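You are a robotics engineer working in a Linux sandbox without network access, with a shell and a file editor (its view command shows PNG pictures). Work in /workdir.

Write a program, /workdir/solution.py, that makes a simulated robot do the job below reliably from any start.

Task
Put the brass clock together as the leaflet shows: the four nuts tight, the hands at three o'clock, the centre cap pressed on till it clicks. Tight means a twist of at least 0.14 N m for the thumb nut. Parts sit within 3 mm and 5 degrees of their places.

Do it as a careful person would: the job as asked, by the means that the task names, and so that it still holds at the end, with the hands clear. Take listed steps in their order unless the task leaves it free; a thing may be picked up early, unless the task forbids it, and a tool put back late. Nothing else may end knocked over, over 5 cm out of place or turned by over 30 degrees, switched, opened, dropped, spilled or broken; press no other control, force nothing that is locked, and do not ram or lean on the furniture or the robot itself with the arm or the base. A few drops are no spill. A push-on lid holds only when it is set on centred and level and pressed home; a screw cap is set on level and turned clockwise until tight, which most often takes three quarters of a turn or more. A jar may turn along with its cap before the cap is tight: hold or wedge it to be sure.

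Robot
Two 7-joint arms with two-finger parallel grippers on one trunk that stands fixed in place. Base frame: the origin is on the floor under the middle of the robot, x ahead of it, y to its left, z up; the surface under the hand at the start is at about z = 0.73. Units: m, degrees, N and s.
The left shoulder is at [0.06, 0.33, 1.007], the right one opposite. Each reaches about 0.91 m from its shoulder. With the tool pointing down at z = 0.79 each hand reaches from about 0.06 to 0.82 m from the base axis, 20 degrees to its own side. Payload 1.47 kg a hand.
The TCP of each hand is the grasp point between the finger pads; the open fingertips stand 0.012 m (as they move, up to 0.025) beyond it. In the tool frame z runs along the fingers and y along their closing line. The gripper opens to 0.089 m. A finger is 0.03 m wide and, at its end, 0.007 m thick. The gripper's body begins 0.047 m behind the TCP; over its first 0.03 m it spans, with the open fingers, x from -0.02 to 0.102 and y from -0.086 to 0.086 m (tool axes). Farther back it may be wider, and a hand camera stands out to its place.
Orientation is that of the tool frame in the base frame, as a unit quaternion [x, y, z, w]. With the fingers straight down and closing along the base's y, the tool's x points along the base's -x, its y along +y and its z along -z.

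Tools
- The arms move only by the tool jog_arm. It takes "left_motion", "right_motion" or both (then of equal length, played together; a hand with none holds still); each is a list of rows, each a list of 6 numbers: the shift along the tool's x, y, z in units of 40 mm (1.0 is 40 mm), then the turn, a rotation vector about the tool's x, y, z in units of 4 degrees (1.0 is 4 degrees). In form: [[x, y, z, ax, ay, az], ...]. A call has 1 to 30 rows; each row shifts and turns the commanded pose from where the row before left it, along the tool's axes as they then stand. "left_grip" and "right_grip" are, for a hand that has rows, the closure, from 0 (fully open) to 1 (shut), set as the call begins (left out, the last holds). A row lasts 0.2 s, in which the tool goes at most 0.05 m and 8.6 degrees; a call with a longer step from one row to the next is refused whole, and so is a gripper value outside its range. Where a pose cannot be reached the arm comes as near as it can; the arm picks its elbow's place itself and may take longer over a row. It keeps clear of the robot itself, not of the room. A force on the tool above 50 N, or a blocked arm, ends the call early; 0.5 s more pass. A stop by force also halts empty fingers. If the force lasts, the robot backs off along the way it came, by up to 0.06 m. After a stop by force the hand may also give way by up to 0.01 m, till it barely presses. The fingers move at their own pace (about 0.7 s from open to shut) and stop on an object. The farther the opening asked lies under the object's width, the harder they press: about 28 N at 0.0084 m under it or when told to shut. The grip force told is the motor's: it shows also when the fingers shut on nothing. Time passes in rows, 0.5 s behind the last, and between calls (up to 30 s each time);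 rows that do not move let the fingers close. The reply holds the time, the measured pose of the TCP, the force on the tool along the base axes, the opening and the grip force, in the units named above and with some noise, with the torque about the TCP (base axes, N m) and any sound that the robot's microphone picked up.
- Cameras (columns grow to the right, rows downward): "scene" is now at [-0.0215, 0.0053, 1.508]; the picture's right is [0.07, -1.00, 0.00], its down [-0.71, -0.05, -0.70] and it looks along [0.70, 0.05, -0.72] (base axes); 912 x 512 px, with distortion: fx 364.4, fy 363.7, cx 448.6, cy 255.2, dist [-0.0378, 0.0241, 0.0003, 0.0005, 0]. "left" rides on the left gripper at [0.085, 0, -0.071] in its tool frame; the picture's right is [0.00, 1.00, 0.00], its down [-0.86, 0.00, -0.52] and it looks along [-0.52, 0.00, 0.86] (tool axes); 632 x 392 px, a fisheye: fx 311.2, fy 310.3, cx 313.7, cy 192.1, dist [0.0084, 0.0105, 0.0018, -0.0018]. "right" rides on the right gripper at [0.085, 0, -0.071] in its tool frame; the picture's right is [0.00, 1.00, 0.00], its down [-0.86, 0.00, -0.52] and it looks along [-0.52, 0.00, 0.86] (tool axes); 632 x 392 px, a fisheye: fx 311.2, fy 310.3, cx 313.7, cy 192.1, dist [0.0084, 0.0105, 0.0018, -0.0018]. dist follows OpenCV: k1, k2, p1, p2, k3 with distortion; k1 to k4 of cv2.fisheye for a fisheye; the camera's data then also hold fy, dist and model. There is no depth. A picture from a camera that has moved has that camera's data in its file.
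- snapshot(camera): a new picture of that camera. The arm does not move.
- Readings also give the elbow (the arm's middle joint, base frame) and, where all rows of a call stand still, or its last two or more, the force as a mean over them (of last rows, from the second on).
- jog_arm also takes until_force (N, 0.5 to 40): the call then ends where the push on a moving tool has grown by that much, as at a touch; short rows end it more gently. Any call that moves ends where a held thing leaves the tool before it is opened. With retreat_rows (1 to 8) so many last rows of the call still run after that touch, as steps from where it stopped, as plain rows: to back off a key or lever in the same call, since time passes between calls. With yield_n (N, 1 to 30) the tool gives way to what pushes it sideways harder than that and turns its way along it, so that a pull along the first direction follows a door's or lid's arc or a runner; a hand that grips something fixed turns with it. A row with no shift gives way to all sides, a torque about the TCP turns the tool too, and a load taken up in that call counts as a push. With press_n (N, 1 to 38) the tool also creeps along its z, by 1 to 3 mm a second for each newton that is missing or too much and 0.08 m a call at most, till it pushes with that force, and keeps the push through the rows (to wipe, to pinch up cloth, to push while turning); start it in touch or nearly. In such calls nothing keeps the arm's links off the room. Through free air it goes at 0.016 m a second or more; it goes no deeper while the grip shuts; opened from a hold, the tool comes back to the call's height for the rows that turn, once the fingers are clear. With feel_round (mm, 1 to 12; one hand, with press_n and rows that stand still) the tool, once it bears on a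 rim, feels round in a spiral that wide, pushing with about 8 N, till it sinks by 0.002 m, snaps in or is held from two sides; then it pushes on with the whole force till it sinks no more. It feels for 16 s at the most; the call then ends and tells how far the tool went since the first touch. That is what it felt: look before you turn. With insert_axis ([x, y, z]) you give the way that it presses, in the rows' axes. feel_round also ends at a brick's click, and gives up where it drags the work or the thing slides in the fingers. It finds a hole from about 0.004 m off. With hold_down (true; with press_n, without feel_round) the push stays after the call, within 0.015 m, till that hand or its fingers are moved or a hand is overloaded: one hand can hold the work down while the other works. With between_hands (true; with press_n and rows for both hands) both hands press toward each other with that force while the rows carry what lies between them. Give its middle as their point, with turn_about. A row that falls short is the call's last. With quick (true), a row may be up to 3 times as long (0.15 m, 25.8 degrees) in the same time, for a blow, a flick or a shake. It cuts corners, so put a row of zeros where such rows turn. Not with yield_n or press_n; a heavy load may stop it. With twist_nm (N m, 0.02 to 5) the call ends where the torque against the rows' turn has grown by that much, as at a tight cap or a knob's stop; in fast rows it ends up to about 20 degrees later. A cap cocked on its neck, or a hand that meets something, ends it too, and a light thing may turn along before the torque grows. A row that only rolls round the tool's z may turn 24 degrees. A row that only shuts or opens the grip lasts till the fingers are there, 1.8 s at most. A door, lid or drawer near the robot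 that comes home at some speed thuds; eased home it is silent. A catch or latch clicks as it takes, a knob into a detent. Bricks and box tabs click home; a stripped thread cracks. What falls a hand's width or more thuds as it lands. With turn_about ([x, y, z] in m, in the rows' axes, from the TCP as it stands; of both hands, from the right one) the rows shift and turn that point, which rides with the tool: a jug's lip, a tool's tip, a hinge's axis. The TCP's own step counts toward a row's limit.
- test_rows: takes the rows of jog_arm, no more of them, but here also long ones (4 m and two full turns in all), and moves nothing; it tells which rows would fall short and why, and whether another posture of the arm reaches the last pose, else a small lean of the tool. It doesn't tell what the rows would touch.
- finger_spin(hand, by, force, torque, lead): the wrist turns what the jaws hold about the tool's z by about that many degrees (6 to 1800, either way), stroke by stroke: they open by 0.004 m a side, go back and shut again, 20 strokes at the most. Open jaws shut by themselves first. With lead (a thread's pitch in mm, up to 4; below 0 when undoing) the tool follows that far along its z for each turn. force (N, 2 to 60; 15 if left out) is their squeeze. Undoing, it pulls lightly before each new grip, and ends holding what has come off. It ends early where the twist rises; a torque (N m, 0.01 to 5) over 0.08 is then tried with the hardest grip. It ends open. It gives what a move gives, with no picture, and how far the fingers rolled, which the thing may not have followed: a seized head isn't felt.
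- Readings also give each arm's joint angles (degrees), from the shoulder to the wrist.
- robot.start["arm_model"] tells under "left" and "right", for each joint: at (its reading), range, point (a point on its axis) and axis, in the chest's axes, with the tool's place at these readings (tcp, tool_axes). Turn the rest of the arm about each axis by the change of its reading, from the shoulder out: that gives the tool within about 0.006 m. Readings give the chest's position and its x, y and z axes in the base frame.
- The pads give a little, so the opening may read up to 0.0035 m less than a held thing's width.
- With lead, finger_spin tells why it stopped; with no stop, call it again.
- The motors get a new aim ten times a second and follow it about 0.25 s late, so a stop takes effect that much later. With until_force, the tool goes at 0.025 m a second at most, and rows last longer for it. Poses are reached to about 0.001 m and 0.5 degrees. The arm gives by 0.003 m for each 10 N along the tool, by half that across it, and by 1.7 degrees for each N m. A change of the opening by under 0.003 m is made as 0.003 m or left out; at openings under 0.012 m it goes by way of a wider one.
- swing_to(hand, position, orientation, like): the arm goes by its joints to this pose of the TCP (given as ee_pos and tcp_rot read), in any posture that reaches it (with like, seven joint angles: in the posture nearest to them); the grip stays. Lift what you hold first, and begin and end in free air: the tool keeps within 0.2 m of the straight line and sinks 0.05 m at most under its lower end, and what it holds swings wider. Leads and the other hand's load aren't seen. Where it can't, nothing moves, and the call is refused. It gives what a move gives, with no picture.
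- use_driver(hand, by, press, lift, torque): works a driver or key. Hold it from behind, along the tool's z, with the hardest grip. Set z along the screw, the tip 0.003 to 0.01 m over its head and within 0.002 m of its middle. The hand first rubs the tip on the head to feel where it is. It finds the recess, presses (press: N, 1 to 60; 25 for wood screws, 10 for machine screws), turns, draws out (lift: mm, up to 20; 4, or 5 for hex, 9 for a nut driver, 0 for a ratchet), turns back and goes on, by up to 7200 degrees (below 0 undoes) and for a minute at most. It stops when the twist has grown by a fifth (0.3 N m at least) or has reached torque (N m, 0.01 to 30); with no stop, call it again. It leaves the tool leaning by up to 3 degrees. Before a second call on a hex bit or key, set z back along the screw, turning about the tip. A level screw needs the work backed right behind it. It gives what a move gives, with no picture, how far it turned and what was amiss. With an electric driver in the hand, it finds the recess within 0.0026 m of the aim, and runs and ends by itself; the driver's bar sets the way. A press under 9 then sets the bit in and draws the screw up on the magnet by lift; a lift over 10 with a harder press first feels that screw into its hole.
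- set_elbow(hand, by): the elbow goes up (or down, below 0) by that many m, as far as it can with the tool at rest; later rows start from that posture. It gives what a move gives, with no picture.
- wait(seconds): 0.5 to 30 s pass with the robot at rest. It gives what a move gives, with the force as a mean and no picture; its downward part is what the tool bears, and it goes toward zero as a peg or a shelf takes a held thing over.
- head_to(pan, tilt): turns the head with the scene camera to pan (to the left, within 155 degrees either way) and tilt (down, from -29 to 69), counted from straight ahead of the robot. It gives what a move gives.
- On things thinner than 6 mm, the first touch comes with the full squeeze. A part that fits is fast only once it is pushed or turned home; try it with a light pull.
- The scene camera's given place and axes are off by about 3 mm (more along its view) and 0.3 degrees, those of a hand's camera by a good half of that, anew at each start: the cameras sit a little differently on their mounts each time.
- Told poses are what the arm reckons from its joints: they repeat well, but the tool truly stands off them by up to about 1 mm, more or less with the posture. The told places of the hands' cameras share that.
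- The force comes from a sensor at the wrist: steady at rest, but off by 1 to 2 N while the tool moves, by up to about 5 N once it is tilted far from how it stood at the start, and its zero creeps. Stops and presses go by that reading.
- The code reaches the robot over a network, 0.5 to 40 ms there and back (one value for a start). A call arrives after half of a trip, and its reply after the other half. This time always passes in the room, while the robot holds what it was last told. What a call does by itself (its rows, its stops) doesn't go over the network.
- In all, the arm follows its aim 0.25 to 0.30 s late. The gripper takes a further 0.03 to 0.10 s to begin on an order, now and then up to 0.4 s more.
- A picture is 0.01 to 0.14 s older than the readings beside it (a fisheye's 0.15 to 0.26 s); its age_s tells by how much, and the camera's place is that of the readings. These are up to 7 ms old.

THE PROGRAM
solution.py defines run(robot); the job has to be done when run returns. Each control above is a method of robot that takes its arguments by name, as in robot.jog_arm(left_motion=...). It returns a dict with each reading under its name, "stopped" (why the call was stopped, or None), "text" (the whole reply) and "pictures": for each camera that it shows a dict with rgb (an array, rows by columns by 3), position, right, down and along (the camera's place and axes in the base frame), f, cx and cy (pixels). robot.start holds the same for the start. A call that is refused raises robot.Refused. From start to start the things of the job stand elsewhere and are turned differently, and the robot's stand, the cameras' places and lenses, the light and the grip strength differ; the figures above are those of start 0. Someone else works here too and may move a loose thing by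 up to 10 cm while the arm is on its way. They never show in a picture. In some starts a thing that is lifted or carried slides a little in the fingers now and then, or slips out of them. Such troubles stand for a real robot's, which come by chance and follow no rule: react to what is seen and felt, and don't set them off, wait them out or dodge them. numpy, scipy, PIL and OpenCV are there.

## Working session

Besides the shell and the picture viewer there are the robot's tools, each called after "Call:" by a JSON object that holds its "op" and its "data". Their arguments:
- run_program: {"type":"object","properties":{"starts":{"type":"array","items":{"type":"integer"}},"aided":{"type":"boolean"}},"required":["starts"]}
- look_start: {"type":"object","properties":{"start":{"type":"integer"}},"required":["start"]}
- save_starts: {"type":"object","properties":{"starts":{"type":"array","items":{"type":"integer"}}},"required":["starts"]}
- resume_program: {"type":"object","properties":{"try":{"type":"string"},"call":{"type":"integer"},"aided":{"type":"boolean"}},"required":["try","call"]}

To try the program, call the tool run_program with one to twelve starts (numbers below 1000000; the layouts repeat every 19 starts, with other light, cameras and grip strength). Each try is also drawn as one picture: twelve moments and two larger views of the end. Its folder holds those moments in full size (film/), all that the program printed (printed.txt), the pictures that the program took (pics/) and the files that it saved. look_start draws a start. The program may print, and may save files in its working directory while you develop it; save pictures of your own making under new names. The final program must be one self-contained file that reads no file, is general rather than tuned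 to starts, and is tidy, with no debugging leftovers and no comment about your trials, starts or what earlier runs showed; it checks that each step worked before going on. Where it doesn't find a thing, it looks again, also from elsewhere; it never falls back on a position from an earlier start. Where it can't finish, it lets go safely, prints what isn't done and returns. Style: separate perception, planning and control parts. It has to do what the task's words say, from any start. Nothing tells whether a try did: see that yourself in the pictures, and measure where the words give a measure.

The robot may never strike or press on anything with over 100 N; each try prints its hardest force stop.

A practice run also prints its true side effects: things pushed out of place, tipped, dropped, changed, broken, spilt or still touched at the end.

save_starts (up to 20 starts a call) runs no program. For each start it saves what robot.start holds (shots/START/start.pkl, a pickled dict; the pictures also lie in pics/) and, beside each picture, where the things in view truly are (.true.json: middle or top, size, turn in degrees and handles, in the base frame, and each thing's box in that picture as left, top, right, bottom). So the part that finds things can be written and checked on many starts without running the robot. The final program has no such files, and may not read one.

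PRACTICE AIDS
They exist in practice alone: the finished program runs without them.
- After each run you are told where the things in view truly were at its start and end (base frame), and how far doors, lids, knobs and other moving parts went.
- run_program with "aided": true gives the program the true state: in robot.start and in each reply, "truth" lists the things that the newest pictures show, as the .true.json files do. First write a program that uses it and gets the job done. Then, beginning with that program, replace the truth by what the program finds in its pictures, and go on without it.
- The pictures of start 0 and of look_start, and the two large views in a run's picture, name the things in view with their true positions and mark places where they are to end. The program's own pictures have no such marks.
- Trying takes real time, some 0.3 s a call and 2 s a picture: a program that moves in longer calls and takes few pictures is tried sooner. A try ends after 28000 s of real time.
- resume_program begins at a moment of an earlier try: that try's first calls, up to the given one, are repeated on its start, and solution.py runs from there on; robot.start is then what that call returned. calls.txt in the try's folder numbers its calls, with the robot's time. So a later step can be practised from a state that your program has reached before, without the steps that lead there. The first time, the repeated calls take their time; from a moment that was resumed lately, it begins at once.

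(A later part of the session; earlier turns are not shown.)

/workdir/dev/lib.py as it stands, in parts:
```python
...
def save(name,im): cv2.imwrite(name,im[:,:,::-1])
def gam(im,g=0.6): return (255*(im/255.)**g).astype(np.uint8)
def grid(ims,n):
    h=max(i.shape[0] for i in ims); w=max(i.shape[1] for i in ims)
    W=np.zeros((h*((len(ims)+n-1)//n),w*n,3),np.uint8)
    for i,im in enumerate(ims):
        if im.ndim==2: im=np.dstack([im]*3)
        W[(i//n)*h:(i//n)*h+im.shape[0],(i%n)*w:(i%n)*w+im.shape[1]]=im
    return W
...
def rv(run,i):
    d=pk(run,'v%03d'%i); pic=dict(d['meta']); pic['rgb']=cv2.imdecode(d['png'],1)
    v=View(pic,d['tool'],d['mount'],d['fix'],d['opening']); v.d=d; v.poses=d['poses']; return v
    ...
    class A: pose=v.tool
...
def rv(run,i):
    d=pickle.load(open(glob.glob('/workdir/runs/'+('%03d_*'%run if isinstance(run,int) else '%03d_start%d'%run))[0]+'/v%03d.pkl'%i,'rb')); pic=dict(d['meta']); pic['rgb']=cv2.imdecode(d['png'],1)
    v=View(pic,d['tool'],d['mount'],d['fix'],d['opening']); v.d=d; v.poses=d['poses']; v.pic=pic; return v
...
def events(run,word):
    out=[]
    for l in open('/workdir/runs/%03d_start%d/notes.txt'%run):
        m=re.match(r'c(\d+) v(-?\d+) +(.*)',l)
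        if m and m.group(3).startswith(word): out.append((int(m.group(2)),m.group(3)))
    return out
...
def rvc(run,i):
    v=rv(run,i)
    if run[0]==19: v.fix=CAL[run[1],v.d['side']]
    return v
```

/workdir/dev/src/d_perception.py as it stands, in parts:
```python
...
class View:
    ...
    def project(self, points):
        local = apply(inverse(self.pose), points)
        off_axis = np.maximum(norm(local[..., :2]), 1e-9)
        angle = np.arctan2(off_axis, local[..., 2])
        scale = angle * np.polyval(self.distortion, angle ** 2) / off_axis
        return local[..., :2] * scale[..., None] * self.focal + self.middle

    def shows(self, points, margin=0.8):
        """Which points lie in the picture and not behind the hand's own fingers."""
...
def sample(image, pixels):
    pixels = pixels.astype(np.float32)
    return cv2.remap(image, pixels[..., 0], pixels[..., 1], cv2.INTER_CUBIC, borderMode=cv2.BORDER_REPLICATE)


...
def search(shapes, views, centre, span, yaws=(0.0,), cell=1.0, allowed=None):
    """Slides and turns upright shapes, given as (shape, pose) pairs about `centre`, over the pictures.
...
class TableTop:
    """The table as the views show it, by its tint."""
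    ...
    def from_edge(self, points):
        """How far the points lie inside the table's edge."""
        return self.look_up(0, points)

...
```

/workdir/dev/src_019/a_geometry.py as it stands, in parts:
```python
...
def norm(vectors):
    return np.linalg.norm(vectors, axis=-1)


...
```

```bash
cd /workdir; cat runs/019_start9/notes.txt | cut -c1-200 | sed -n '1,30p;95,215p'
```

```text
c9 v2 survey wheel tray (633.47 312.23 742.40 yaw 7.07) s0.99 n182
c9 v2 survey fittings tray (633.33 -212.30 743.99 yaw 3.21) s0.99 n162
c9 v2 survey back plate (692.85 41.89 745.65 yaw -4.03) s0.81 n922
c9 v2 survey front plate (814.48 -138.44 748.12 yaw 4.19) s0.81 n548
c9 v2 survey dial (775.16 -312.59 730.81 yaw -7.00) s0.86 n370
c9 v2 survey cap (583.05 38.81 729.99 yaw -0.00) s0.84 n49
c9 v2 == done survey t=15
c21 v5 calibrated left [0.07 -0.73 -0.66] [0.02 0.16 0.11] (694.07 42.12 746.00 yaw -4.12) s0.84 n2765 [0.90 0.83 0.79]
c21 v5 == done calibrate left t=49
c21 v5 way (608.00 20.00 746.00 yaw 0.00)
c21 v5 park (580.00 140.00 730.00 yaw -0.00)
c24 v6 take cap left yaw -30 lean 0 (583.31 38.34 729.97 yaw -0.00) s0.74 n50 [0.26 -0.47 -0.01]
c32 v7   gripped w 14.7 off [-0.57 0.00 0.33] F [0.10 0.10 0.00] (583.38 38.58 729.99 yaw -0.00) s0.58 n33 moved [0.07 0.23 0.01]
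c32 v7   in hand [0.52 -0.29 21.06] plan [0.00 0.00 21.40]
c42 v8 take back plate left yaw -34 lean 6 (694.02 41.76 746.09 yaw -4.13) s0.93 n897 [-0.04 -0.36 0.09]
c50 v9   gripped w 6.1 off [-1.06 0.14 -0.09] F [0.30 0.40 0.10] (693.93 41.79 746.00 yaw -4.15) s0.90 n724 moved [-0.09 0.03 0.00]
c50 v9   in hand [0.91 -0.14 14.54] plan [0.00 -0.00 14.46]
c57 v9 == done bring near t=107
c69 v12 calibrated right [-0.54 -0.30 1.68] [-0.31 0.16 0.13] (608.57 19.21 746.01 yaw 1.02) s0.83 n2780 [0.83 0.90 0.78]
c69 v12 == done calibrate right t=134
c74 v13 take anchor left yaw 7 lean 0 (574.25 394.20 742.41 yaw -83.53) s0.94 n174 [-0.38 1.60 0.01]
c82 v14   gripped w 9.9 off [-0.20 -0.06 0.12] F [0.00 0.30 0.00] (573.45 394.43 742.42 yaw -84.20) s0.69 n88 moved [-0.80 0.23 0.02]
c82 v14   in hand [-0.54 -0.16 15.18] plan [-0.00 -0.00 15.31]
c87 v15   hold 0.92 unmoved 0.75 ref 0.69 83 [0.29 -0.06 -0.68] [0.38 -2.17 -0.51]
c87 v15   clock (608.28 19.78 745.92 yaw 0.66) s0.92 n795 [-0.30 0.58 -0.09]
c91 v16   hold 0.94 unmoved 0.93 ref 0.69 82 [0.30 0.01 -0.39] [0.03 -0.41 -0.18]
c91 v16   clock (608.29 20.00 745.98 yaw 0.69) s0.91 n739 [0.01 0.22 -0.02]
c95 v16   insert [0.00 0.00 0.00] from [-0.21 0.08 50.83] to [0.09 0.18 48.93] True F [0.20 0.00 0.40]
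c97 v16   insert [-0.28 -0.17 -0.00] from [-0.01 -1.12 51.83] to [-0.01 -0.52 48.93] True F [0.40 0.20 0.10]
c99 v16   insert [-0.38 0.16 0.00] from [0.09 -0.42 51.93] to [-0.01 -0.22 49.03] True F [0.20 0.20 0.30]
c253 v33   hold 0.77 unmoved 0.68 ref 0.53 92 [0.32 0.01 -0.27] [-0.04 -0.02 0.00]
c253 v33   clock (609.18 19.96 745.81 yaw 0.47) s0.85 n537 [0.08 0.11 -0.19]
c257 v33   insert [0.00 0.00 0.00] from [-0.04 0.25 92.55] to [-0.14 -0.25 9.35] True F [1.20 -1.00 -1.00]
c259 v33   insert [0.61 -0.30 0.00] from [0.06 0.05 12.85] to [0.26 -0.45 -0.05] True F [0.50 0.20 0.40]
c264 v34   clock (609.14 19.97 745.65 yaw 0.46) s0.78 n493 [-0.04 0.01 -0.35]
c264 v34   seated 0.75 154 (0.32 0.41 0.39 yaw -0.00)
c264 v34 == done large wheel t=402
c267 v35 take medium wheel left yaw -8 lean 0 (689.94 227.78 742.54 yaw 7.07) s0.83 n139 [1.72 -0.55 0.13]
c275 v36   gripped w 9.3 off [-0.37 -0.32 0.28] F [0.30 0.40 0.20] (689.36 228.39 742.53 yaw 7.07) s0.67 n82 moved [-0.58 0.61 0.13]
c275 v36   in hand [-0.33 -0.24 18.89] plan [0.00 -0.00 19.31]
c280 v37   hold 0.72 unmoved 0.63 ref 0.67 82 [1.23 0.03 -1.30] [0.03 -0.74 0.00]
c280 v37   clock (609.44 20.05 745.96 yaw 0.49) s0.79 n489 [0.30 0.08 -0.04]
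c284 v38   hold 0.72 unmoved 0.60 ref 0.67 83 [1.07 0.12 -1.09] [-0.02 -0.20 -0.00]
c284 v38   clock (609.50 20.04 745.87 yaw 0.43) s0.82 n456 [0.06 -0.01 -0.13]
c288 v38   insert [0.00 0.00 0.00] from [0.23 -0.46 50.20] to [-0.17 -0.36 -0.40] True F [0.60 0.40 0.20]
c293 v39   clock (609.35 19.95 745.93 yaw 0.48) s0.80 n467 [-0.14 -0.10 -0.07]
c293 v39   seated 0.82 136 (0.21 -0.05 1.14 yaw -0.00)
c293 v39 == done medium wheel t=441
c298 v40 take pillar 1 right yaw 18 lean 12 (655.74 -98.16 743.98 yaw 3.21) s0.97 n60 [0.75 0.25 -0.01]
c306 v41   gripped w 14.4 off [0.37 0.00 -0.67] F [0.60 -0.80 0.40] (655.79 -97.96 743.94 yaw 3.21) s0.79 n52 moved [0.05 0.20 -0.05]
c306 v41   in hand [-0.26 -0.23 15.01] plan [0.00 0.00 14.28]
c311 v42   hold 0.85 unmoved 0.87 ref 0.79 53 [-0.28 0.04 0.23] [-0.08 -0.04 -0.00]
c311 v42   clock (609.38 19.68 745.99 yaw 0.81) s0.62 n362 [0.03 -0.26 -0.01]
c315 v43   hold 0.96 unmoved 0.92 ref 0.79 54 [-0.60 0.08 0.57] [-0.17 0.02 -0.00]
c315 v43   clock (609.41 19.82 745.82 yaw 0.71) s0.80 n225 [0.03 0.14 -0.18]
c319 v43   insert [0.00 0.00 0.00] from [0.58 -0.18 58.46] to [0.48 0.42 49.26] True F [0.50 -0.80 0.10]
c321 v43   insert [-0.09 -0.20 0.00] from [0.28 0.12 52.26] to [0.28 0.12 48.96] True F [1.00 -0.40 0.40]
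c323 v43   insert [0.81 -0.48 0.00] from [0.58 0.02 52.26] to [0.08 -0.78 48.46] True F [-0.30 -0.20 -0.60]
c325 v43   insert [0.91 -0.18 -0.00] from [1.08 -0.28 51.66] to [0.58 0.12 16.46] True F [-0.90 -0.80 0.00]
c327 v43   insert [-0.51 -0.07 0.00] from [0.58 0.02 19.66] to [0.38 0.12 0.06] True F [0.30 -0.70 0.20]
c332 v44   clock (609.60 19.68 745.89 yaw 0.59) s0.73 n247 [0.19 -0.14 -0.11]
c332 v44   seated 0.96 74 (-0.17 0.51 1.55 yaw -0.00)
c332 v44 == done pillar 1 t=496
c335 v45 take pillar 2 right yaw 18 lean 0 (658.10 -143.11 743.92 yaw 3.21) s1.00 n74 [0.59 0.23 -0.07]
c343 v46   gripped w 14.7 off [0.02 0.49 0.03] F [0.00 -0.60 -0.30] (658.60 -143.27 743.92 yaw 3.21) s0.82 n56 moved [0.50 -0.16 -0.07]
c343 v46   in hand [0.42 -0.24 11.44] plan [0.00 0.00 11.40]
c348 v47   hold 0.98 unmoved 0.95 ref 0.82 56 [-0.21 0.05 0.12] [-0.17 -0.36 0.00]
c348 v47   clock (609.37 19.68 745.75 yaw 0.78) s0.72 n463 [-0.23 -0.01 -0.25]
c352 v48   hold 0.95 unmoved 0.93 ref 0.82 56 [-0.19 0.01 0.18] [-0.05 -0.19 0.00]
c352 v48   clock (609.46 19.71 745.70 yaw 0.81) s0.76 n395 [0.09 0.03 -0.30]
c356 v48   insert [0.00 0.00 0.00] from [0.38 0.27 58.06] to [0.18 -0.03 -0.34] True F [-0.10 -0.30 0.30]
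c361 v49   clock (609.74 19.66 745.95 yaw 0.87) s0.71 n353 [0.28 -0.04 -0.05]
c361 v49   seated 0.92 75 (-0.03 -0.19 0.81 yaw 0.00)
c361 v49 == done pillar 2 t=535
c364 v50 take pillar 3 right yaw 18 lean 0 (660.57 -188.09 743.91 yaw 3.21) s0.99 n74 [0.54 0.18 -0.08]
c372 v51   gripped w 14.7 off [0.52 -0.24 -0.26] F [0.40 -0.40 -0.70] (660.74 -187.59 743.92 yaw 3.21) s0.91 n57 moved [0.17 0.49 -0.07]
c372 v51   in hand [-0.19 -0.18 11.73] plan [0.00 0.00 11.40]
c377 v52   hold 0.91 unmoved 0.88 ref 0.91 57 [-0.13 -0.01 0.10] [0.12 -0.17 0.00]
c377 v52   clock (609.41 19.47 746.13 yaw 0.94) s0.72 n379 [-0.33 -0.19 0.13]
c381 v53   hold 0.88 unmoved 0.86 ref 0.91 58 [-0.16 -0.02 0.16] [0.17 -0.05 0.00]
c381 v53   clock (609.35 19.42 746.16 yaw 0.68) s0.72 n410 [-0.07 -0.06 0.16]
c385 v53   insert [0.00 0.00 0.00] from [0.16 0.20 58.97] to [0.06 0.10 0.17] True F [0.10 -0.30 -0.10]
c390 v54   clock (609.50 19.44 745.99 yaw 0.52) s0.73 n363 [0.16 0.02 -0.01]
c390 v54   seated 0.92 76 (-0.07 0.13 0.80 yaw -0.00)
c390 v54 == done pillar 3 t=575
c393 v55 take pillar 4 right yaw 3 lean 0 (663.05 -232.99 743.91 yaw 3.21) s1.00 n75 [0.50 0.21 -0.08]
c401 v56   gripped w 15.7 off [0.29 0.28 0.54] F [0.00 -0.50 -0.10] (663.32 -233.02 743.98 yaw 3.21) s0.76 n66 moved [0.27 -0.03 -0.00]
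c401 v56   in hand [-0.05 -0.21 10.86] plan [0.00 0.00 11.40]
c406 v57   hold 0.89 unmoved 0.86 ref 0.76 66 [-0.48 0.03 0.34] [0.08 -0.41 0.00]
c406 v57   clock (609.42 19.75 745.99 yaw 0.85) s0.76 n143 [-0.09 0.32 -0.01]
c410 v58   hold 0.85 unmoved 0.80 ref 0.76 66 [-0.20 -0.00 0.06] [0.16 -0.67 0.00]
c410 v58   clock (609.48 19.78 746.01 yaw 0.70) s0.68 n209 [0.07 0.03 0.01]
c414 v58   insert [0.00 0.00 0.00] from [-0.34 -0.34 58.74] to [-0.14 -0.04 -0.16] True F [0.50 -0.50 0.10]
c419 v59   clock (609.59 19.36 745.94 yaw 0.87) s0.62 n170 [0.11 -0.42 -0.06]
c419 v59   seated 0.89 75 (-0.09 0.64 0.82 yaw 0.00)
c419 v59 == done pillar 4 t=617
c422 v60 take front plate right yaw 47 lean 25 (811.64 -139.43 748.33 yaw 3.99) s0.98 n557 [-2.83 -0.99 0.22]
c430 v61   gripped w 11.2 off [0.93 -0.75 0.15] F [0.90 -1.10 0.30] (811.02 -138.70 748.07 yaw 4.05) s0.81 n326 moved [-0.63 0.72 -0.04]
c430 v61   in hand [-25.78 -0.11 15.69] plan [-24.90 0.00 15.82]
c435 v62   hold 0.79 unmoved 0.79 ref 0.81 327 [-0.01 -0.08 0.14] [-0.07 -0.01 -0.06]
c435 v62   clock (609.49 20.03 745.92 yaw 0.53) s0.67 n169 [-0.10 0.67 -0.08]
c439 v63   hold 0.83 unmoved 0.80 ref 0.81 327 [-0.04 -0.01 0.28] [-0.19 -0.08 -0.09]
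c439 v63   clock (608.55 19.71 746.39 yaw 0.70) s0.69 n99 [-0.93 -0.32 0.39]
c443 v63   insert [0.00 0.00 0.00] from [0.05 0.50 47.25] to [0.15 0.80 3.45] True F [1.20 -1.40 -1.90]
c445 v63   insert [0.15 -0.36 -0.03] from [0.45 -0.30 6.05] to [0.15 0.10 0.05] True F [1.30 -1.20 -1.60]
c450 v64   clock (609.14 19.76 746.24 yaw 0.49) s0.80 n612 [0.58 0.05 0.24]
c450 v64   seated 0.87 412 (0.02 0.01 0.40 yaw -0.01)
c450 v64 == done front plate t=663
c455 v65 take nut 1 left yaw -42 lean 0 (597.59 -101.13 743.96 yaw 3.21) s0.92 n73 [0.50 0.52 -0.03]
c463 v66   gripped w 21.1 off [-0.07 0.27 -0.05] F [0.70 0.60 0.10] (597.23 -101.06 744.00 yaw 3.21) s0.92 n62 moved [-0.36 0.07 0.01]
c463 v66   in hand [-0.25 -0.12 21.24] plan [-0.00 -0.00 21.20]
c468 v67   hold 0.97 unmoved 0.98 ref 0.92 62 [-0.40 0.02 0.35] [0.09 -0.72 0.00]
c468 v67   clock (608.80 20.28 746.09 yaw 0.31) s0.71 n753 [-0.33 0.52 0.09]
c472 v68   hold 0.98 unmoved 0.97 ref 0.92 62 [-0.48 0.01 0.49] [0.09 -0.84 0.00]
c472 v68   clock (609.17 20.18 746.10 yaw 0.29) s0.80 n610 [0.37 -0.10 0.10]
c476 v68   insert [0.00 0.00 0.00] from [0.16 -0.30 10.86] to [-0.24 -0.10 7.76] True F [0.20 0.40 -0.40]
c478 v68   insert [0.28 -0.07 -0.00] from [0.26 0.00 11.96] to [-0.34 0.00 5.86] True F [0.80 0.50 0.10]
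c482 v68   thread None True [-0.02 0.17 -1.20] [0.50 0.50 -0.30]
c482 v68 == done nut 1 t=712
c483 v68   spin False [-0.18 0.01 32.90] [0.60 0.70 -0.10] ['head pan, tilt: [6.4, 45.6]', 'fingers rolled: 1080.0', 'strokes: 7']
c484 v68   spin True [-0.38 1.21 31.50] [0.70 0.90 -0.30] ['fingers rolled: 783.0', 'strokes: 7', 'stopped: the twist at the wrist rose to the torque asked for']
c488 v69   clock (609.68 20.96 746.02 yaw 0.53) s0.75 n604 [0.51 0.78 0.02]
c488 v69   seated 0.92 74 (0.14 0.15 0.45 yaw -0.00)
c488 v69 == done tighten nut 1 t=848
c493 v70 take nut 2 right yaw 18 lean 0 (600.42 -146.26 743.93 yaw 3.21) s0.92 n73 [0.82 0.32 -0.06]
c501 v71   gripped w 21.1 off [0.76 0.15 0.42] F [0.10 -0.80 -0.20] (600.05 -146.40 743.97 yaw 3.21) s1.00 n62 moved [-0.36 -0.15 -0.02]
c501 v71   in hand [-1.16 -0.18 20.79] plan [0.00 0.00 21.20]
c506 v72   hold 1.00 unmoved 0.97 ref 1.00 63 [-0.64 0.00 0.58] [-0.00 -0.85 -0.00]
c506 v72   clock (609.64 20.20 745.56 yaw 0.80) s0.71 n723 [-0.04 -0.76 -0.44]
c510 v73   hold 0.98 unmoved 0.97 ref 1.00 62 [-0.78 0.03 0.80] [0.03 -0.44 -0.00]
c510 v73   clock (609.88 20.10 745.53 yaw 0.89) s0.72 n592 [0.24 -0.11 -0.47]
c514 v73   insert [0.00 0.00 0.00] from [0.28 -0.04 11.01] to [-0.22 -0.04 5.91] True F [0.20 -0.30 -0.30]
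c518 v73   thread None True [0.44 0.88 -1.20] [0.70 1.80 -0.10]
c518 v73 == done nut 2 t=895
c519 v73   spin False [0.33 0.54 30.40] [-0.20 -0.60 -0.50] ['head pan, tilt: [6.4, 45.6]', 'fingers rolled: 1080.0', 'strokes: 7']
c520 v73   spin True [0.63 0.64 28.40] [0.20 -0.70 -0.60] ['fingers rolled: 757.0', 'strokes: 7', 'stopped: the twist at the wrist rose to the torque asked for']
c524 v74   clock (610.23 19.78 745.74 yaw 0.84) s0.69 n647 [0.35 -0.32 -0.26]
c524 v74   seated 0.91 74 (0.04 0.17 -0.86 yaw -0.00)
c524 v74 == done tighten nut 2 t=1032
c527 v75 take nut 3 right yaw 3 lean 0 (602.75 -191.18 743.94 yaw 3.21) s0.91 n74 [0.63 0.33 -0.05]
c535 v76   gripped w 22.1 off [-0.01 0.68 0.24] F [0.30 -0.70 -0.50] (602.52 -191.64 744.01 yaw 3.21) s0.94 n70 moved [-0.23 -0.46 0.02]
c535 v76   in hand [-0.24 -0.23 20.94] plan [0.00 0.00 21.20]
c540 v77   hold 0.92 unmoved 0.91 ref 0.94 71 [-0.32 0.04 0.26] [0.02 -0.29 -0.00]
c540 v77   clock (610.05 19.85 746.00 yaw 1.10) s0.72 n671 [-0.18 0.07 -0.00]
c544 v78   hold 0.86 unmoved 0.84 ref 0.94 71 [-0.38 0.04 0.28] [0.04 -0.67 -0.00]
c544 v78   clock (610.08 20.08 746.00 yaw 1.04) s0.72 n657 [0.03 0.23 -0.00]
c548 v78   insert [0.00 0.00 0.00] from [-0.18 0.15 11.16] to [-0.18 0.15 5.96] True F [-0.10 -1.10 -1.30]
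c552 v78   thread None True [0.01 0.18 -0.20] [0.20 -0.60 -0.70]
c552 v78 == done nut 3 t=1074
c553 v78   spin False [-0.44 -0.34 32.20] [0.20 -0.70 -1.00] ['head pan, tilt: [6.4, 45.6]', 'fingers rolled: 1080.0', 'strokes: 7']
c554 v78   spin True [0.16 -0.04 29.80] [0.10 -0.60 -0.60] ['fingers rolled: 782.0', 'strokes: 7', 'stopped: the twist at the wrist rose to the torque asked for']
```

```bash
cd /workdir; cat > /tmp/a.py <<'E'
exec(open('/workdir/dev/lib.py').read())
run=(19,9)
ev=events(run,'take')
for e in ev: print(e[0],e[1][:40],end='; ')
i1=[e[0] for e in ev if 'hour wheel' in e[1]][0]; i2=[e[0] for e in ev if 'minute' in e[1]][0]; i3=[e[0] for e in ev if 'nut 4' in e[1]][0]
ims=[gam(rvc(run,i).rgb) for i in (i1,i2,i3)]
e=events((19,12),'SETBACK'); ims.append(gam(rvc((19,12),78).rgb))
save('pics/a.png',grid(ims,2))
E
python /tmp/a.py
```

```text
6 take cap left yaw -30 lean 0 (583.31 38.; 8 take back plate left yaw -34 lean 6 (694; 13 take anchor left yaw 7 lean 0 (574.25 39; 20 take escape wheel left yaw -8 lean 0 (58; 25 take barrel left yaw 7 lean 0 (667.16 40; 30 take large wheel left yaw -8 lean 0 (679; 35 take medium wheel left yaw -8 lean 0 (68; 40 take pillar 1 right yaw 18 lean 12 (655.; 45 take pillar 2 right yaw 18 lean 0 (658.1; 50 take pillar 3 right yaw 18 lean 0 (660.5; 55 take pillar 4 right yaw 3 lean 0 (663.05; 60 take front plate right yaw 47 lean 25 (8; 65 take nut 1 left yaw -42 lean 0 (597.59 -; 70 take nut 2 right yaw 18 lean 0 (600.42 -; 75 take nut 3 right yaw 3 lean 0 (602.75 -1; 80 take nut 4 right yaw 3 lean 0 (605.11 -2; 85 take dial right yaw 53 lean 0 (771.84 -3; 90 take hour wheel left yaw -8 lean 0 (596.; 95 take hour hand right yaw 3 lean 0 (630.4; 100 take minute hand right yaw 3 lean 0 (632; 106 take cap right yaw 45 lean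 0 (581.14 139; 
```

View /workdir/pics/a.png

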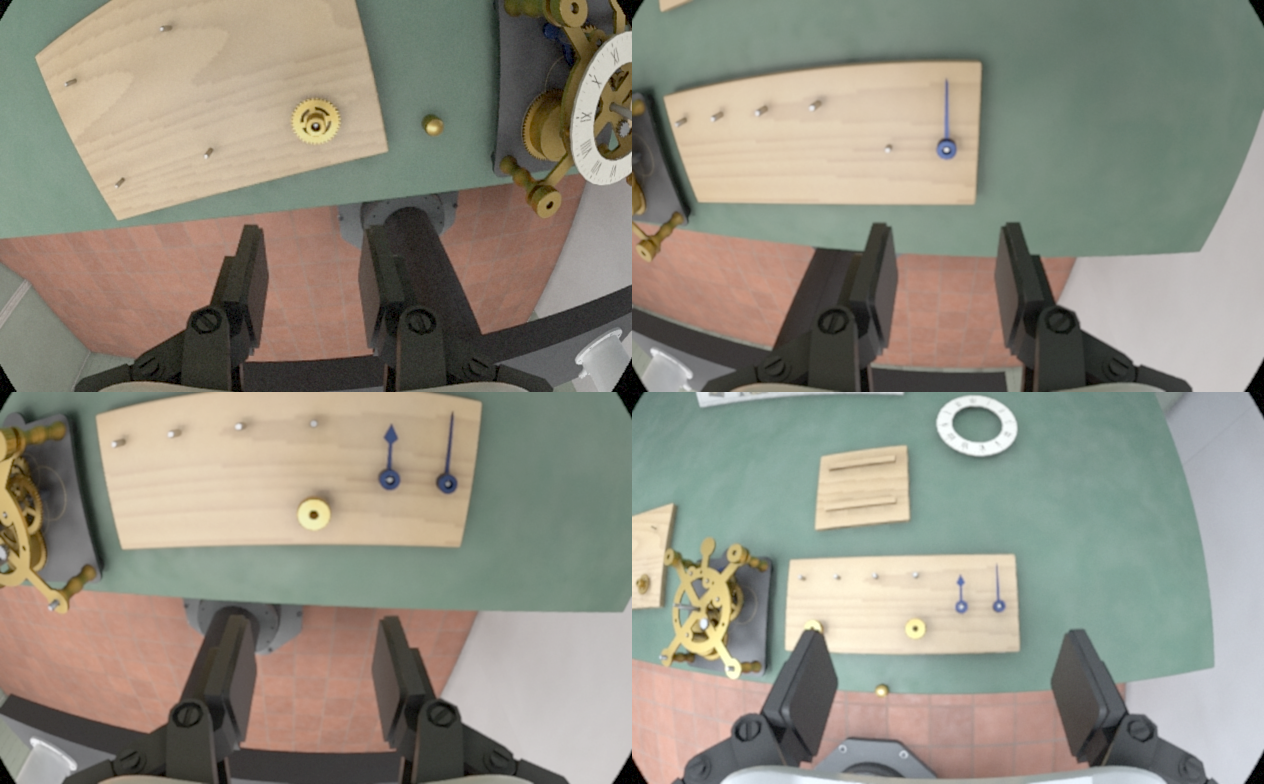

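```bash
cd /workdir; for s in 1 2 3 4 5 6 7 9 10 11 12; do echo -n "$s: "; grep -E "survey cap|way|park|take cap" runs/019_start$s/notes.txt | cut -d' ' -f3- | sed 's/yaw -\?[0-9.]*//g; s/\[.*//' | tr '\n' ' ' | cut -c1-330; echo; done
cat > /tmp/a.py <<'E'
exec(open('/workdir/dev/lib.py').read())
ims=[]
for s in (12,9,4,7):
    vs=[rv((19,s),i) for i in range(3)]
    t=TableTop(vs)
    print(s,[ (y,[int(x) for x in np.arange(450,600,2.) if t.from_edge(np.array([x,y,0.]))>0][:1]) for y in (-300,-200,-100,0,100,200,300)])
    a=np.arange(1000,400,-2.); b=np.arange(600,-560,-2.); A,B=np.meshgrid(a,b,indexing='ij'); P=np.stack([A,B,np.full_like(A,730)],-1)
    acc=np.zeros(A.shape+(3,)); W=np.zeros(A.shape)+1e-9
    for v in vs:
        w=v.shows(P,3)*(200/norm(P-v.eye))**8; acc+=w[...,None]*sample(v.rgb.astype(np.float32),v.project(P)); W+=w
    im=gam(np.clip(acc/W[...,None],0,255).astype(np.uint8)); e=t.from_edge(P)
    im[(e>0)&(e<5)]=(255,0,0); ims.append(im)
save('pics/a.png',grid(ims,2))
E
python /tmp/a.py
```

```text
1: survey cap (652.74 -30.14 730.00 ) s0.82 n50 way (616.00 4.00 746.00 ) park (730.00 -140.00 730.00 ) take cap right  lean 0 (650.51 -28.62 730.00 ) s0.80 n50  take cap right  lean 0 (730.71 -140.16 729.99 ) s0.90 n50  

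2: survey cap (643.83 99.39 729.99 ) s0.86 n50 way (608.00 20.00 745.99 ) park (630.00 160.00 730.00 ) take cap left  lean 0 (643.02 100.18 729.98 ) s0.70 n50  park (740.00 -280.00 730.00 ) park (740.00 -280.00 730.00 ) park (740.00 -280.00 730.00 ) park (740.00 -280.00 730.00 ) park (740.00 -280.00 730.00 ) park (740.00 -280.00 73

3: survey cap (589.09 39.46 729.99 ) s0.69 n49 way (608.00 20.00 746.00 ) park (570.00 140.00 730.00 ) take cap left  lean 0 (588.47 38.50 729.98 ) s0.68 n50    self.move(frame(tool_axes(halfway), (start + target)   self.move(frame(tool_axes(halfway), (start + target)   self.move(frame(tool_axes(halfway), (start + target) 

4: survey cap (621.69 72.10 729.98 ) s0.73 n49 way (616.00 4.00 746.01 ) park (590.00 120.00 730.00 ) take cap left  lean 0 (618.96 72.60 729.98 ) s0.76 n50  park (650.00 120.00 730.00 ) take cap left  lean 0 (591.29 120.90 729.98 ) s0.68 n50  

5: survey cap (589.55 49.66 729.99 ) s0.78 n49 way (608.00 20.00 746.01 ) park (570.00 130.00 730.00 ) take cap right  lean 0 (592.12 53.37 729.98 ) s0.80 n50  take cap right  lean 0 (569.13 129.26 730.00 ) s0.86 n50  

6: survey cap (585.49 63.41 729.98 ) s0.79 n38 way (608.00 20.00 745.99 ) park (560.00 140.00 730.00 ) take cap right  lean 0 (586.30 63.83 729.98 ) s0.59 n49  park (690.00 150.00 730.00 ) park (620.00 130.00 730.00 ) park (620.00 130.00 730.00 ) park (620.00 130.00 730.00 ) park (620.00 130.00 730.00 ) park (620.00 130.00 730.00 )

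7: survey cap (545.31 -35.14 729.99 ) s0.69 n42 way (608.00 20.00 746.02 ) park (560.00 140.00 730.00 ) take cap right  lean 0 (545.80 -32.72 729.99 ) s0.76 n50  park (750.00 -400.00 730.00 ) take cap right  lean 0 (561.33 141.19 730.00 ) s0.73 n49    self.move(frame(tool_axes(halfway), (start + target) 

9: survey cap (583.05 38.81 729.99 ) s0.84 n49 way (608.00 20.00 746.00 ) park (580.00 140.00 730.00 ) take cap left  lean 0 (583.31 38.34 729.97 ) s0.74 n50  take cap right  lean 0 (581.14 139.24 729.99 ) s0.76 n49  

10: survey cap (655.58 -61.62 729.99 ) s0.80 n50 way (671.46 46.32 745.99 ) (616.00 4.00 745.99 ) park (700.00 -100.00 730.00 ) take cap right  lean 0 (656.29 -62.69 729.98 ) s0.82 n49  take cap right  lean 0 (699.79 -99.68 729.98 ) s0.78 n50  

11: survey cap (563.35 25.51 729.98 ) s0.84 n49 way (616.00 4.00 745.99 ) park (560.00 130.00 730.00 ) take cap right  lean 0 (563.20 24.52 729.97 ) s0.82 n50  take cap right  lean 0 (559.83 129.88 729.98 ) s0.94 n50  

12: survey cap (601.17 -29.62 729.99 ) s0.74 n50 way (600.00 36.00 745.99 ) park (520.00 -180.00 730.00 ) take cap left  lean 0 (600.50 -30.39 729.99 ) s0.74 n50  take cap right  lean 0 (519.74 -181.93 729.99 ) s0.76 n50  

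12 [(-300, [520]), (-200, [520]), (-100, [520]), (0, [520]), (100, [520]), (200, [520]), (300, [520])]
9 [(-300, [514]), (-200, [514]), (-100, [514]), (0, [514]), (100, [514]), (200, [514]), (300, [520])]
4 [(-300, [514]), (-200, [514]), (-100, [514]), (0, [514]), (100, [514]), (200, [514]), (300, [520])]
7 [(-300, [514]), (-200, [514]), (-100, [514]), (0, [514]), (100, [514]), (200, [514]), (300, [520])]
```

View /workdir/pics/a.png

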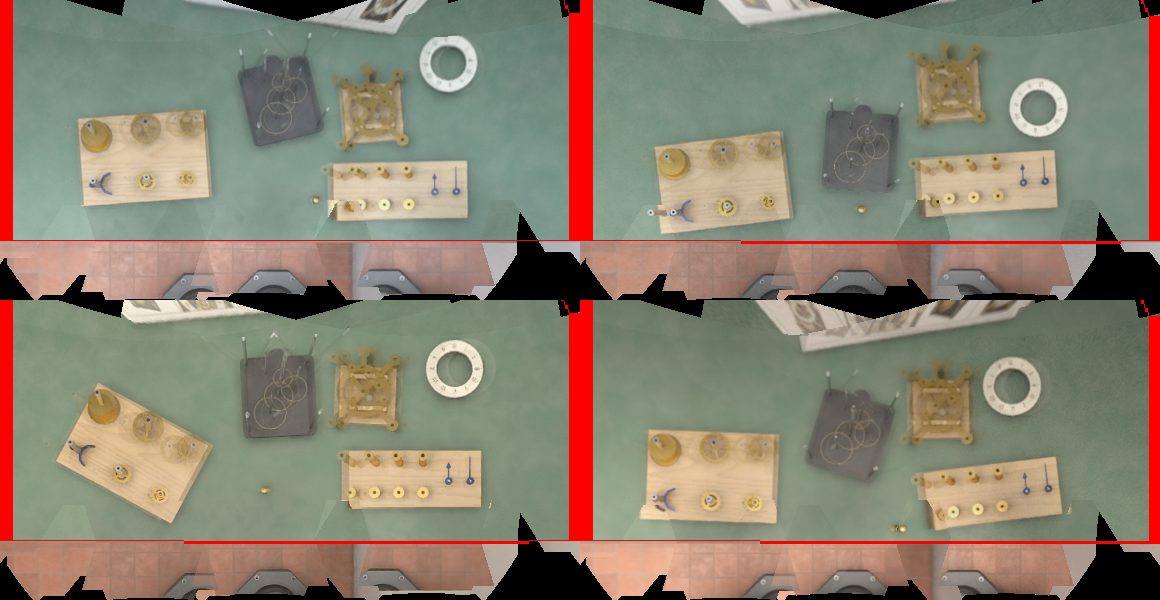

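```bash
cd /workdir; cat runs/019_*/log.txt runs/020_*/log.txt | grep -o "stopped[^|]*" | sed 's/[0-9.]\+/N/g; s/left\|right/S/g' | sort | uniq -c | sort -rn | head -30; cat runs/019_*/log.txt runs/020_*/log.txt | grep -o "heard[^|]*" | sort | uniq -c
python - <<'E'
import re,glob,collections
H=collections.defaultdict(list)
for d in glob.glob('/workdir/runs/019_start*')+glob.glob('/workdir/runs/018_*'):
    if d.split('start')[1] in ('1','5','8','2'): continue
    p=None
    for l in open(d+'/notes.txt'):
        m=re.search(r' take (.*?) (left|right) ',l)
        if m: p=re.sub(r' \d','',m.group(1))
        m=re.search(r'insert .* to \[(\S+) (\S+) (\S+)\]',l)
        if m: H[p].append(round(float(m.group(3))*2)/2)
for p,h in H.items(): print(p,sorted(collections.Counter(h).items()))
E
```

```text
    979 stopped in row N (S hand): the force on the tool changed by as much as was asked; the commanded pose now lies on the row's line, as far along as the tool got
     27 stopped: the twist at the wrist rose to the torque asked for
     11 stopped in row N (S hand): it sank and bears again, or is held from two sides; the commanded pose is now the measured one
      6 stopped in row N (S hand): the held thing S the tool; the commanded pose is now the measured one
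      3 stopped: the arm has no room for the strokes
      2 stopped: the jaws are shut, and hold nothing
      1 stopped: the grip shut on nothing
      7 heard: snap
      1 heard: thud 
anchor [(-1.0, 2), (-0.5, 2), (1.0, 1), (1.5, 1), (20.0, 1), (23.5, 1), (35.0, 1), (38.5, 1), (47.0, 3), (47.5, 9), (48.0, 8), (48.5, 18), (49.0, 101), (49.5, 46), (50.0, 1)]
escape wheel [(-1.5, 1), (-1.0, 1), (-0.5, 1), (0.0, 2), (0.5, 1), (1.0, 1), (1.5, 3), (2.0, 1), (3.0, 1), (6.5, 1), (7.0, 1), (8.5, 1), (9.5, 2), (11.5, 2), (13.0, 1), (14.0, 1), (23.0, 1), (24.0, 1), (24.5, 1), (26.0, 1), (26.5, 2), (27.0, 1), (30.0, 1), (30.5, 3), (31.0, 1), (32.0, 1), (33.0, 1), (33.5, 2), (47.0, 3), (48.5, 2)]
barrel [(-0.5, 2), (0.0, 1), (0.5, 2), (1.0, 2), (1.5, 1), (8.5, 1), (18.0, 1), (20.0, 1), (20.5, 1), (22.5, 1), (30.5, 1), (43.0, 1), (47.0, 1)]
large wheel [(-0.5, 1), (0.0, 4), (0.5, 2), (1.5, 1), (9.5, 1), (18.0, 1), (62.5, 1), (81.5, 2), (82.5, 1)]
medium wheel [(-1.0, 1), (-0.5, 4), (0.0, 1), (1.0, 2), (18.0, 1), (19.0, 1), (49.0, 1)]
pillar [(-1.0, 7), (-0.5, 10), (0.0, 9), (0.5, 2), (1.0, 1), (1.5, 1), (2.0, 1), (3.0, 3), (4.5, 1), (7.0, 1), (11.5, 1), (12.5, 1), (15.5, 1), (16.5, 1), (40.0, 4), (40.5, 8), (45.5, 2), (46.0, 1), (47.0, 1), (47.5, 5), (48.0, 2), (48.5, 5), (49.0, 3), (49.5, 6), (56.0, 1), (56.5, 1), (57.0, 1), (58.0, 1), (58.5, 2)]
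front plate [(0.0, 3), (0.5, 1), (1.0, 2), (1.5, 1), (3.0, 1), (3.5, 1)]
nut [(4.5, 1), (5.0, 5), (5.5, 5), (6.0, 6), (6.5, 5), (7.0, 1), (7.5, 2), (8.0, 3), (8.5, 2), (9.0, 1)]
dial [(0.0, 1), (0.5, 1), (1.0, 2), (3.0, 4), (3.5, 3), (4.0, 7), (4.5, 3), (10.5, 16)]
hour wheel [(-1.5, 2), (-0.5, 1), (0.0, 1), (0.5, 1), (8.5, 19), (9.0, 20), (9.5, 1), (10.0, 2), (10.5, 4), (11.0, 1), (11.5, 1), (12.0, 4), (12.5, 2), (13.0, 3), (13.5, 2), (14.5, 1), (15.5, 3), (16.0, 2), (16.5, 2), (17.0, 1), (17.5, 2), (18.0, 2), (21.0, 1), (22.5, 1), (24.0, 1), (25.5, 1), (26.0, 1), (27.0, 2), (27.5, 1), (28.0, 1), (30.5, 1), (31.0, 1), (32.5, 4), (33.0, 1), (33.5, 1), (34.0, 1), (34.5, 1)]
hour hand [(-3.0, 1), (-1.0, 3), (0.0, 1), (0.5, 1), (2.0, 1), (3.5, 1), (9.0, 1), (10.5, 2), (12.5, 1), (13.5, 1), (15.0, 1), (15.5, 1), (16.0, 7), (16.5, 3), (17.0, 5), (18.0, 1), (23.5, 4), (24.0, 2), (24.5, 2), (25.0, 2), (25.5, 3)]
minute hand [(-3.0, 1), (-1.0, 2), (0.5, 1), (1.5, 1), (7.5, 1), (8.0, 8), (8.5, 1), (9.0, 3), (9.5, 3)]
cap [(2.0, 4), (2.5, 2)]
```

```bash
cd /workdir; for s in 3 4 6 7 9 10 11 12; do echo "== $s"; awk '/take hour wheel/{p=1} /take hour hand/{p=0} p' runs/019_start$s/notes.txt | grep -E "take|insert|hold|in hand|SETB|seated" | cut -c1-150 | head -9; done; grep -B3 -A3 "thud" runs/019_*/notes.txt | cut -c1-200
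```

```text
== 3
== 4
c601 v87 take hour wheel left yaw 1 lean 0 (607.58 283.18 745.24 yaw -28.55) s0.91 n108 [-0.71 0.04 0.03]
c609 v88   in hand [1.60 0.13 20.06] plan [0.00 0.00 20.60]
c614 v89   hold 0.91 unmoved 0.93 ref 0.86 43 [-0.43 0.09 0.40] [0.02 -0.47 0.00]
c618 v90   hold 0.93 unmoved 0.93 ref 0.86 43 [-0.42 0.05 0.42] [0.03 -0.34 0.00]
c622 v90   insert [0.00 0.00 0.00] from [0.32 -0.69 44.43] to [0.22 -0.89 34.33] True F [1.00 0.20 1.20]
c624 v90   insert [0.55 0.23 -0.00] from [0.22 0.51 37.43] to [0.32 0.51 26.83] True F [1.20 0.00 -0.40]
c626 v90   insert [0.96 -0.11 0.00] from [0.82 0.01 30.13] to [1.02 0.11 8.63] True F [0.70 0.00 1.40]
c628 v90   insert [1.00 -0.62 0.00] from [0.62 0.01 10.83] to [0.82 -0.09 9.43] True F [0.00 0.70 -0.10]
c630 v90   insert [1.20 0.64 0.00] from [0.62 0.01 12.63] to [0.92 0.01 8.73] True F [0.20 0.30 1.00]
== 6
== 7
c635 v91 take hour wheel left yaw -2 lean 0 (595.02 255.58 744.89 yaw -2.10) s0.86 n108 [1.82 -1.10 0.07]
c643 v92   in hand [0.96 -0.11 20.40] plan [0.00 0.00 20.60]
c648 v93   hold 0.93 unmoved 0.87 ref 0.82 43 [-0.83 0.04 0.73] [0.02 -0.27 0.00]
c652 v94   hold 0.88 unmoved 0.82 ref 0.82 43 [-0.70 0.04 0.59] [0.00 -0.58 0.00]
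c656 v94   insert [0.00 0.00 0.00] from [-0.18 -0.56 43.90] to [0.22 -0.66 33.90] True F [1.40 0.20 -0.60]
c658 v94   insert [0.68 0.18 -0.00] from [0.92 -0.46 37.40] to [1.02 0.34 33.30] True F [1.00 0.60 -1.00]
c660 v94   insert [1.08 1.28 -0.00] from [1.02 1.04 37.30] to [1.02 0.74 0.70] True F [1.20 0.20 -0.40]
c665 v95   seated 0.66 108 (0.07 -0.25 0.16 yaw 0.00)
== 9
c626 v90 take hour wheel left yaw -8 lean 0 (596.43 225.67 742.45 yaw 7.07) s0.86 n108 [1.30 -1.70 0.05]
c634 v91   in hand [-0.76 -0.15 20.80] plan [0.00 -0.00 20.60]
c639 v92   hold 0.90 unmoved 0.90 ref 0.82 41 [0.72 0.01 -0.77] [-0.01 -0.57 -0.00]
c643 v93   hold 0.97 unmoved 0.92 ref 0.82 40 [0.85 -0.02 -0.90] [-0.01 -0.86 0.00]
c647 v93   insert [0.00 0.00 0.00] from [-0.41 -0.56 43.40] to [-0.21 -0.16 -1.60] False F [0.30 0.60 2.70]
c652 v94   seated 0.73 105 (0.16 0.30 -0.61 yaw -0.00)
== 10
c601 v85 take hour wheel left yaw -2 lean 0 (661.14 300.61 743.82 yaw -31.94) s0.84 n108 [-0.84 -1.81 0.06]
c609 v86   in hand [1.35 -0.15 21.10] plan [0.00 0.00 20.60]
c614 v87   hold 0.88 unmoved 0.84 ref 0.79 43 [-0.35 0.04 0.25] [0.01 -0.90 0.00]
c618 v88   hold 0.88 unmoved 0.88 ref 0.79 43 [0.08 0.05 -0.14] [-0.03 -0.11 0.00]
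c622 v88   insert [0.00 0.00 0.00] from [0.23 -0.08 43.40] to [0.73 0.22 -0.20] True F [-0.60 1.30 -0.50]
c627 v89   seated 0.70 108 (0.30 -0.39 1.38 yaw -0.00)
== 11
c705 v100 take hour wheel left yaw -10 lean 0 (621.81 233.85 742.51 yaw 5.45) s0.86 n108 [0.47 -0.89 0.07]
c713 v101   in hand [-0.69 -0.13 20.61] plan [0.00 -0.00 20.60]
c718 v102   hold 0.97 unmoved 0.97 ref 0.90 40 [0.91 -0.02 -1.07] [0.00 -0.90 0.00]
c722 v103   hold 0.88 unmoved 0.88 ref 0.90 40 [0.27 0.07 -0.45] [0.02 -1.53 -0.00]
c726 v103   insert [0.00 0.00 0.00] from [0.38 0.20 43.99] to [0.68 -0.40 31.19] True F [-0.20 0.60 0.30]
c728 v103   insert [-0.13 0.06 -0.00] from [-0.32 0.30 34.29] to [-0.12 -0.60 -1.71] False F [-0.30 0.60 2.60]
c733 v104   seated 0.68 105 (-0.01 -0.54 -0.87 yaw 0.00)
== 12
c597 v98 take hour wheel left yaw -11 lean 0 (638.81 227.40 743.69 yaw 4.05) s0.84 n108 [-0.15 1.11 0.05]
c605 v99   in hand [0.16 -0.02 20.93] plan [0.00 -0.00 20.60]
c610 v100   hold 0.98 unmoved 0.95 ref 0.82 42 [-0.09 0.03 0.02] [-0.01 -0.88 0.00]
c614 v101   hold 0.88 unmoved 0.89 ref 0.82 43 [0.00 -0.01 -0.05] [0.02 -0.81 -0.00]
c618 v101   insert [0.00 0.00 0.00] from [-0.16 0.35 43.17] to [0.04 0.05 32.77] True F [-0.30 0.00 1.00]
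c620 v101   insert [-0.26 0.24 0.00] from [-0.26 -0.05 35.57] to [0.14 0.15 32.47] True F [-0.20 -0.20 0.80]
c622 v101   insert [-0.51 -0.07 0.00] from [-0.66 0.15 35.27] to [-0.26 0.15 32.67] True F [0.40 -0.20 0.60]
c624 v101   insert [-0.46 -0.47 0.00] from [-0.46 -0.15 35.37] to [0.04 -0.25 32.57] True F [0.80 0.70 0.70]
c626 v101   insert [0.90 0.09 -0.00] from [1.04 -0.85 35.87] to [0.84 -0.75 32.67] True F [-0.40 0.00 0.90]
runs/019_start11/notes.txt-c526 v74 take nut 1 left yaw -46 lean 0 (584.89 -112.79 743.09 yaw -0.78) s0.99 n73 [1.10 -0.67 -0.07]
runs/019_start11/notes.txt-c534 v75   gripped w 21.2 off [0.62 0.05 0.64] F [-0.20 0.10 0.50] (584.76 -112.46 743.22 yaw -0.78) s0.89 n62 moved [-0.13 0.33 0.06]
runs/019_start11/notes.txt-c534 v75   in hand [-0.96 -0.15 20.50] plan [-0.00 -0.00 21.20]
runs/019_start11/notes.txt:c536 v75   SOUND heard: thud
runs/019_start11/notes.txt-c536 v75 SETBACK the left arm was stopped: stopped in row 7 (left hand): the held thing left the tool; the commanded pose is now the measured one
runs/019_start11/notes.txt-c537 v75 LOST nut 1 (583.97 -112.19 853.40 yaw -0.78)
runs/019_start11/notes.txt-c551 v79 find nut 1 (699.47 59.38 730.01 yaw -0.00) s0.47 n75 was (583.97 -112.19 730.00 yaw -0.78)
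```

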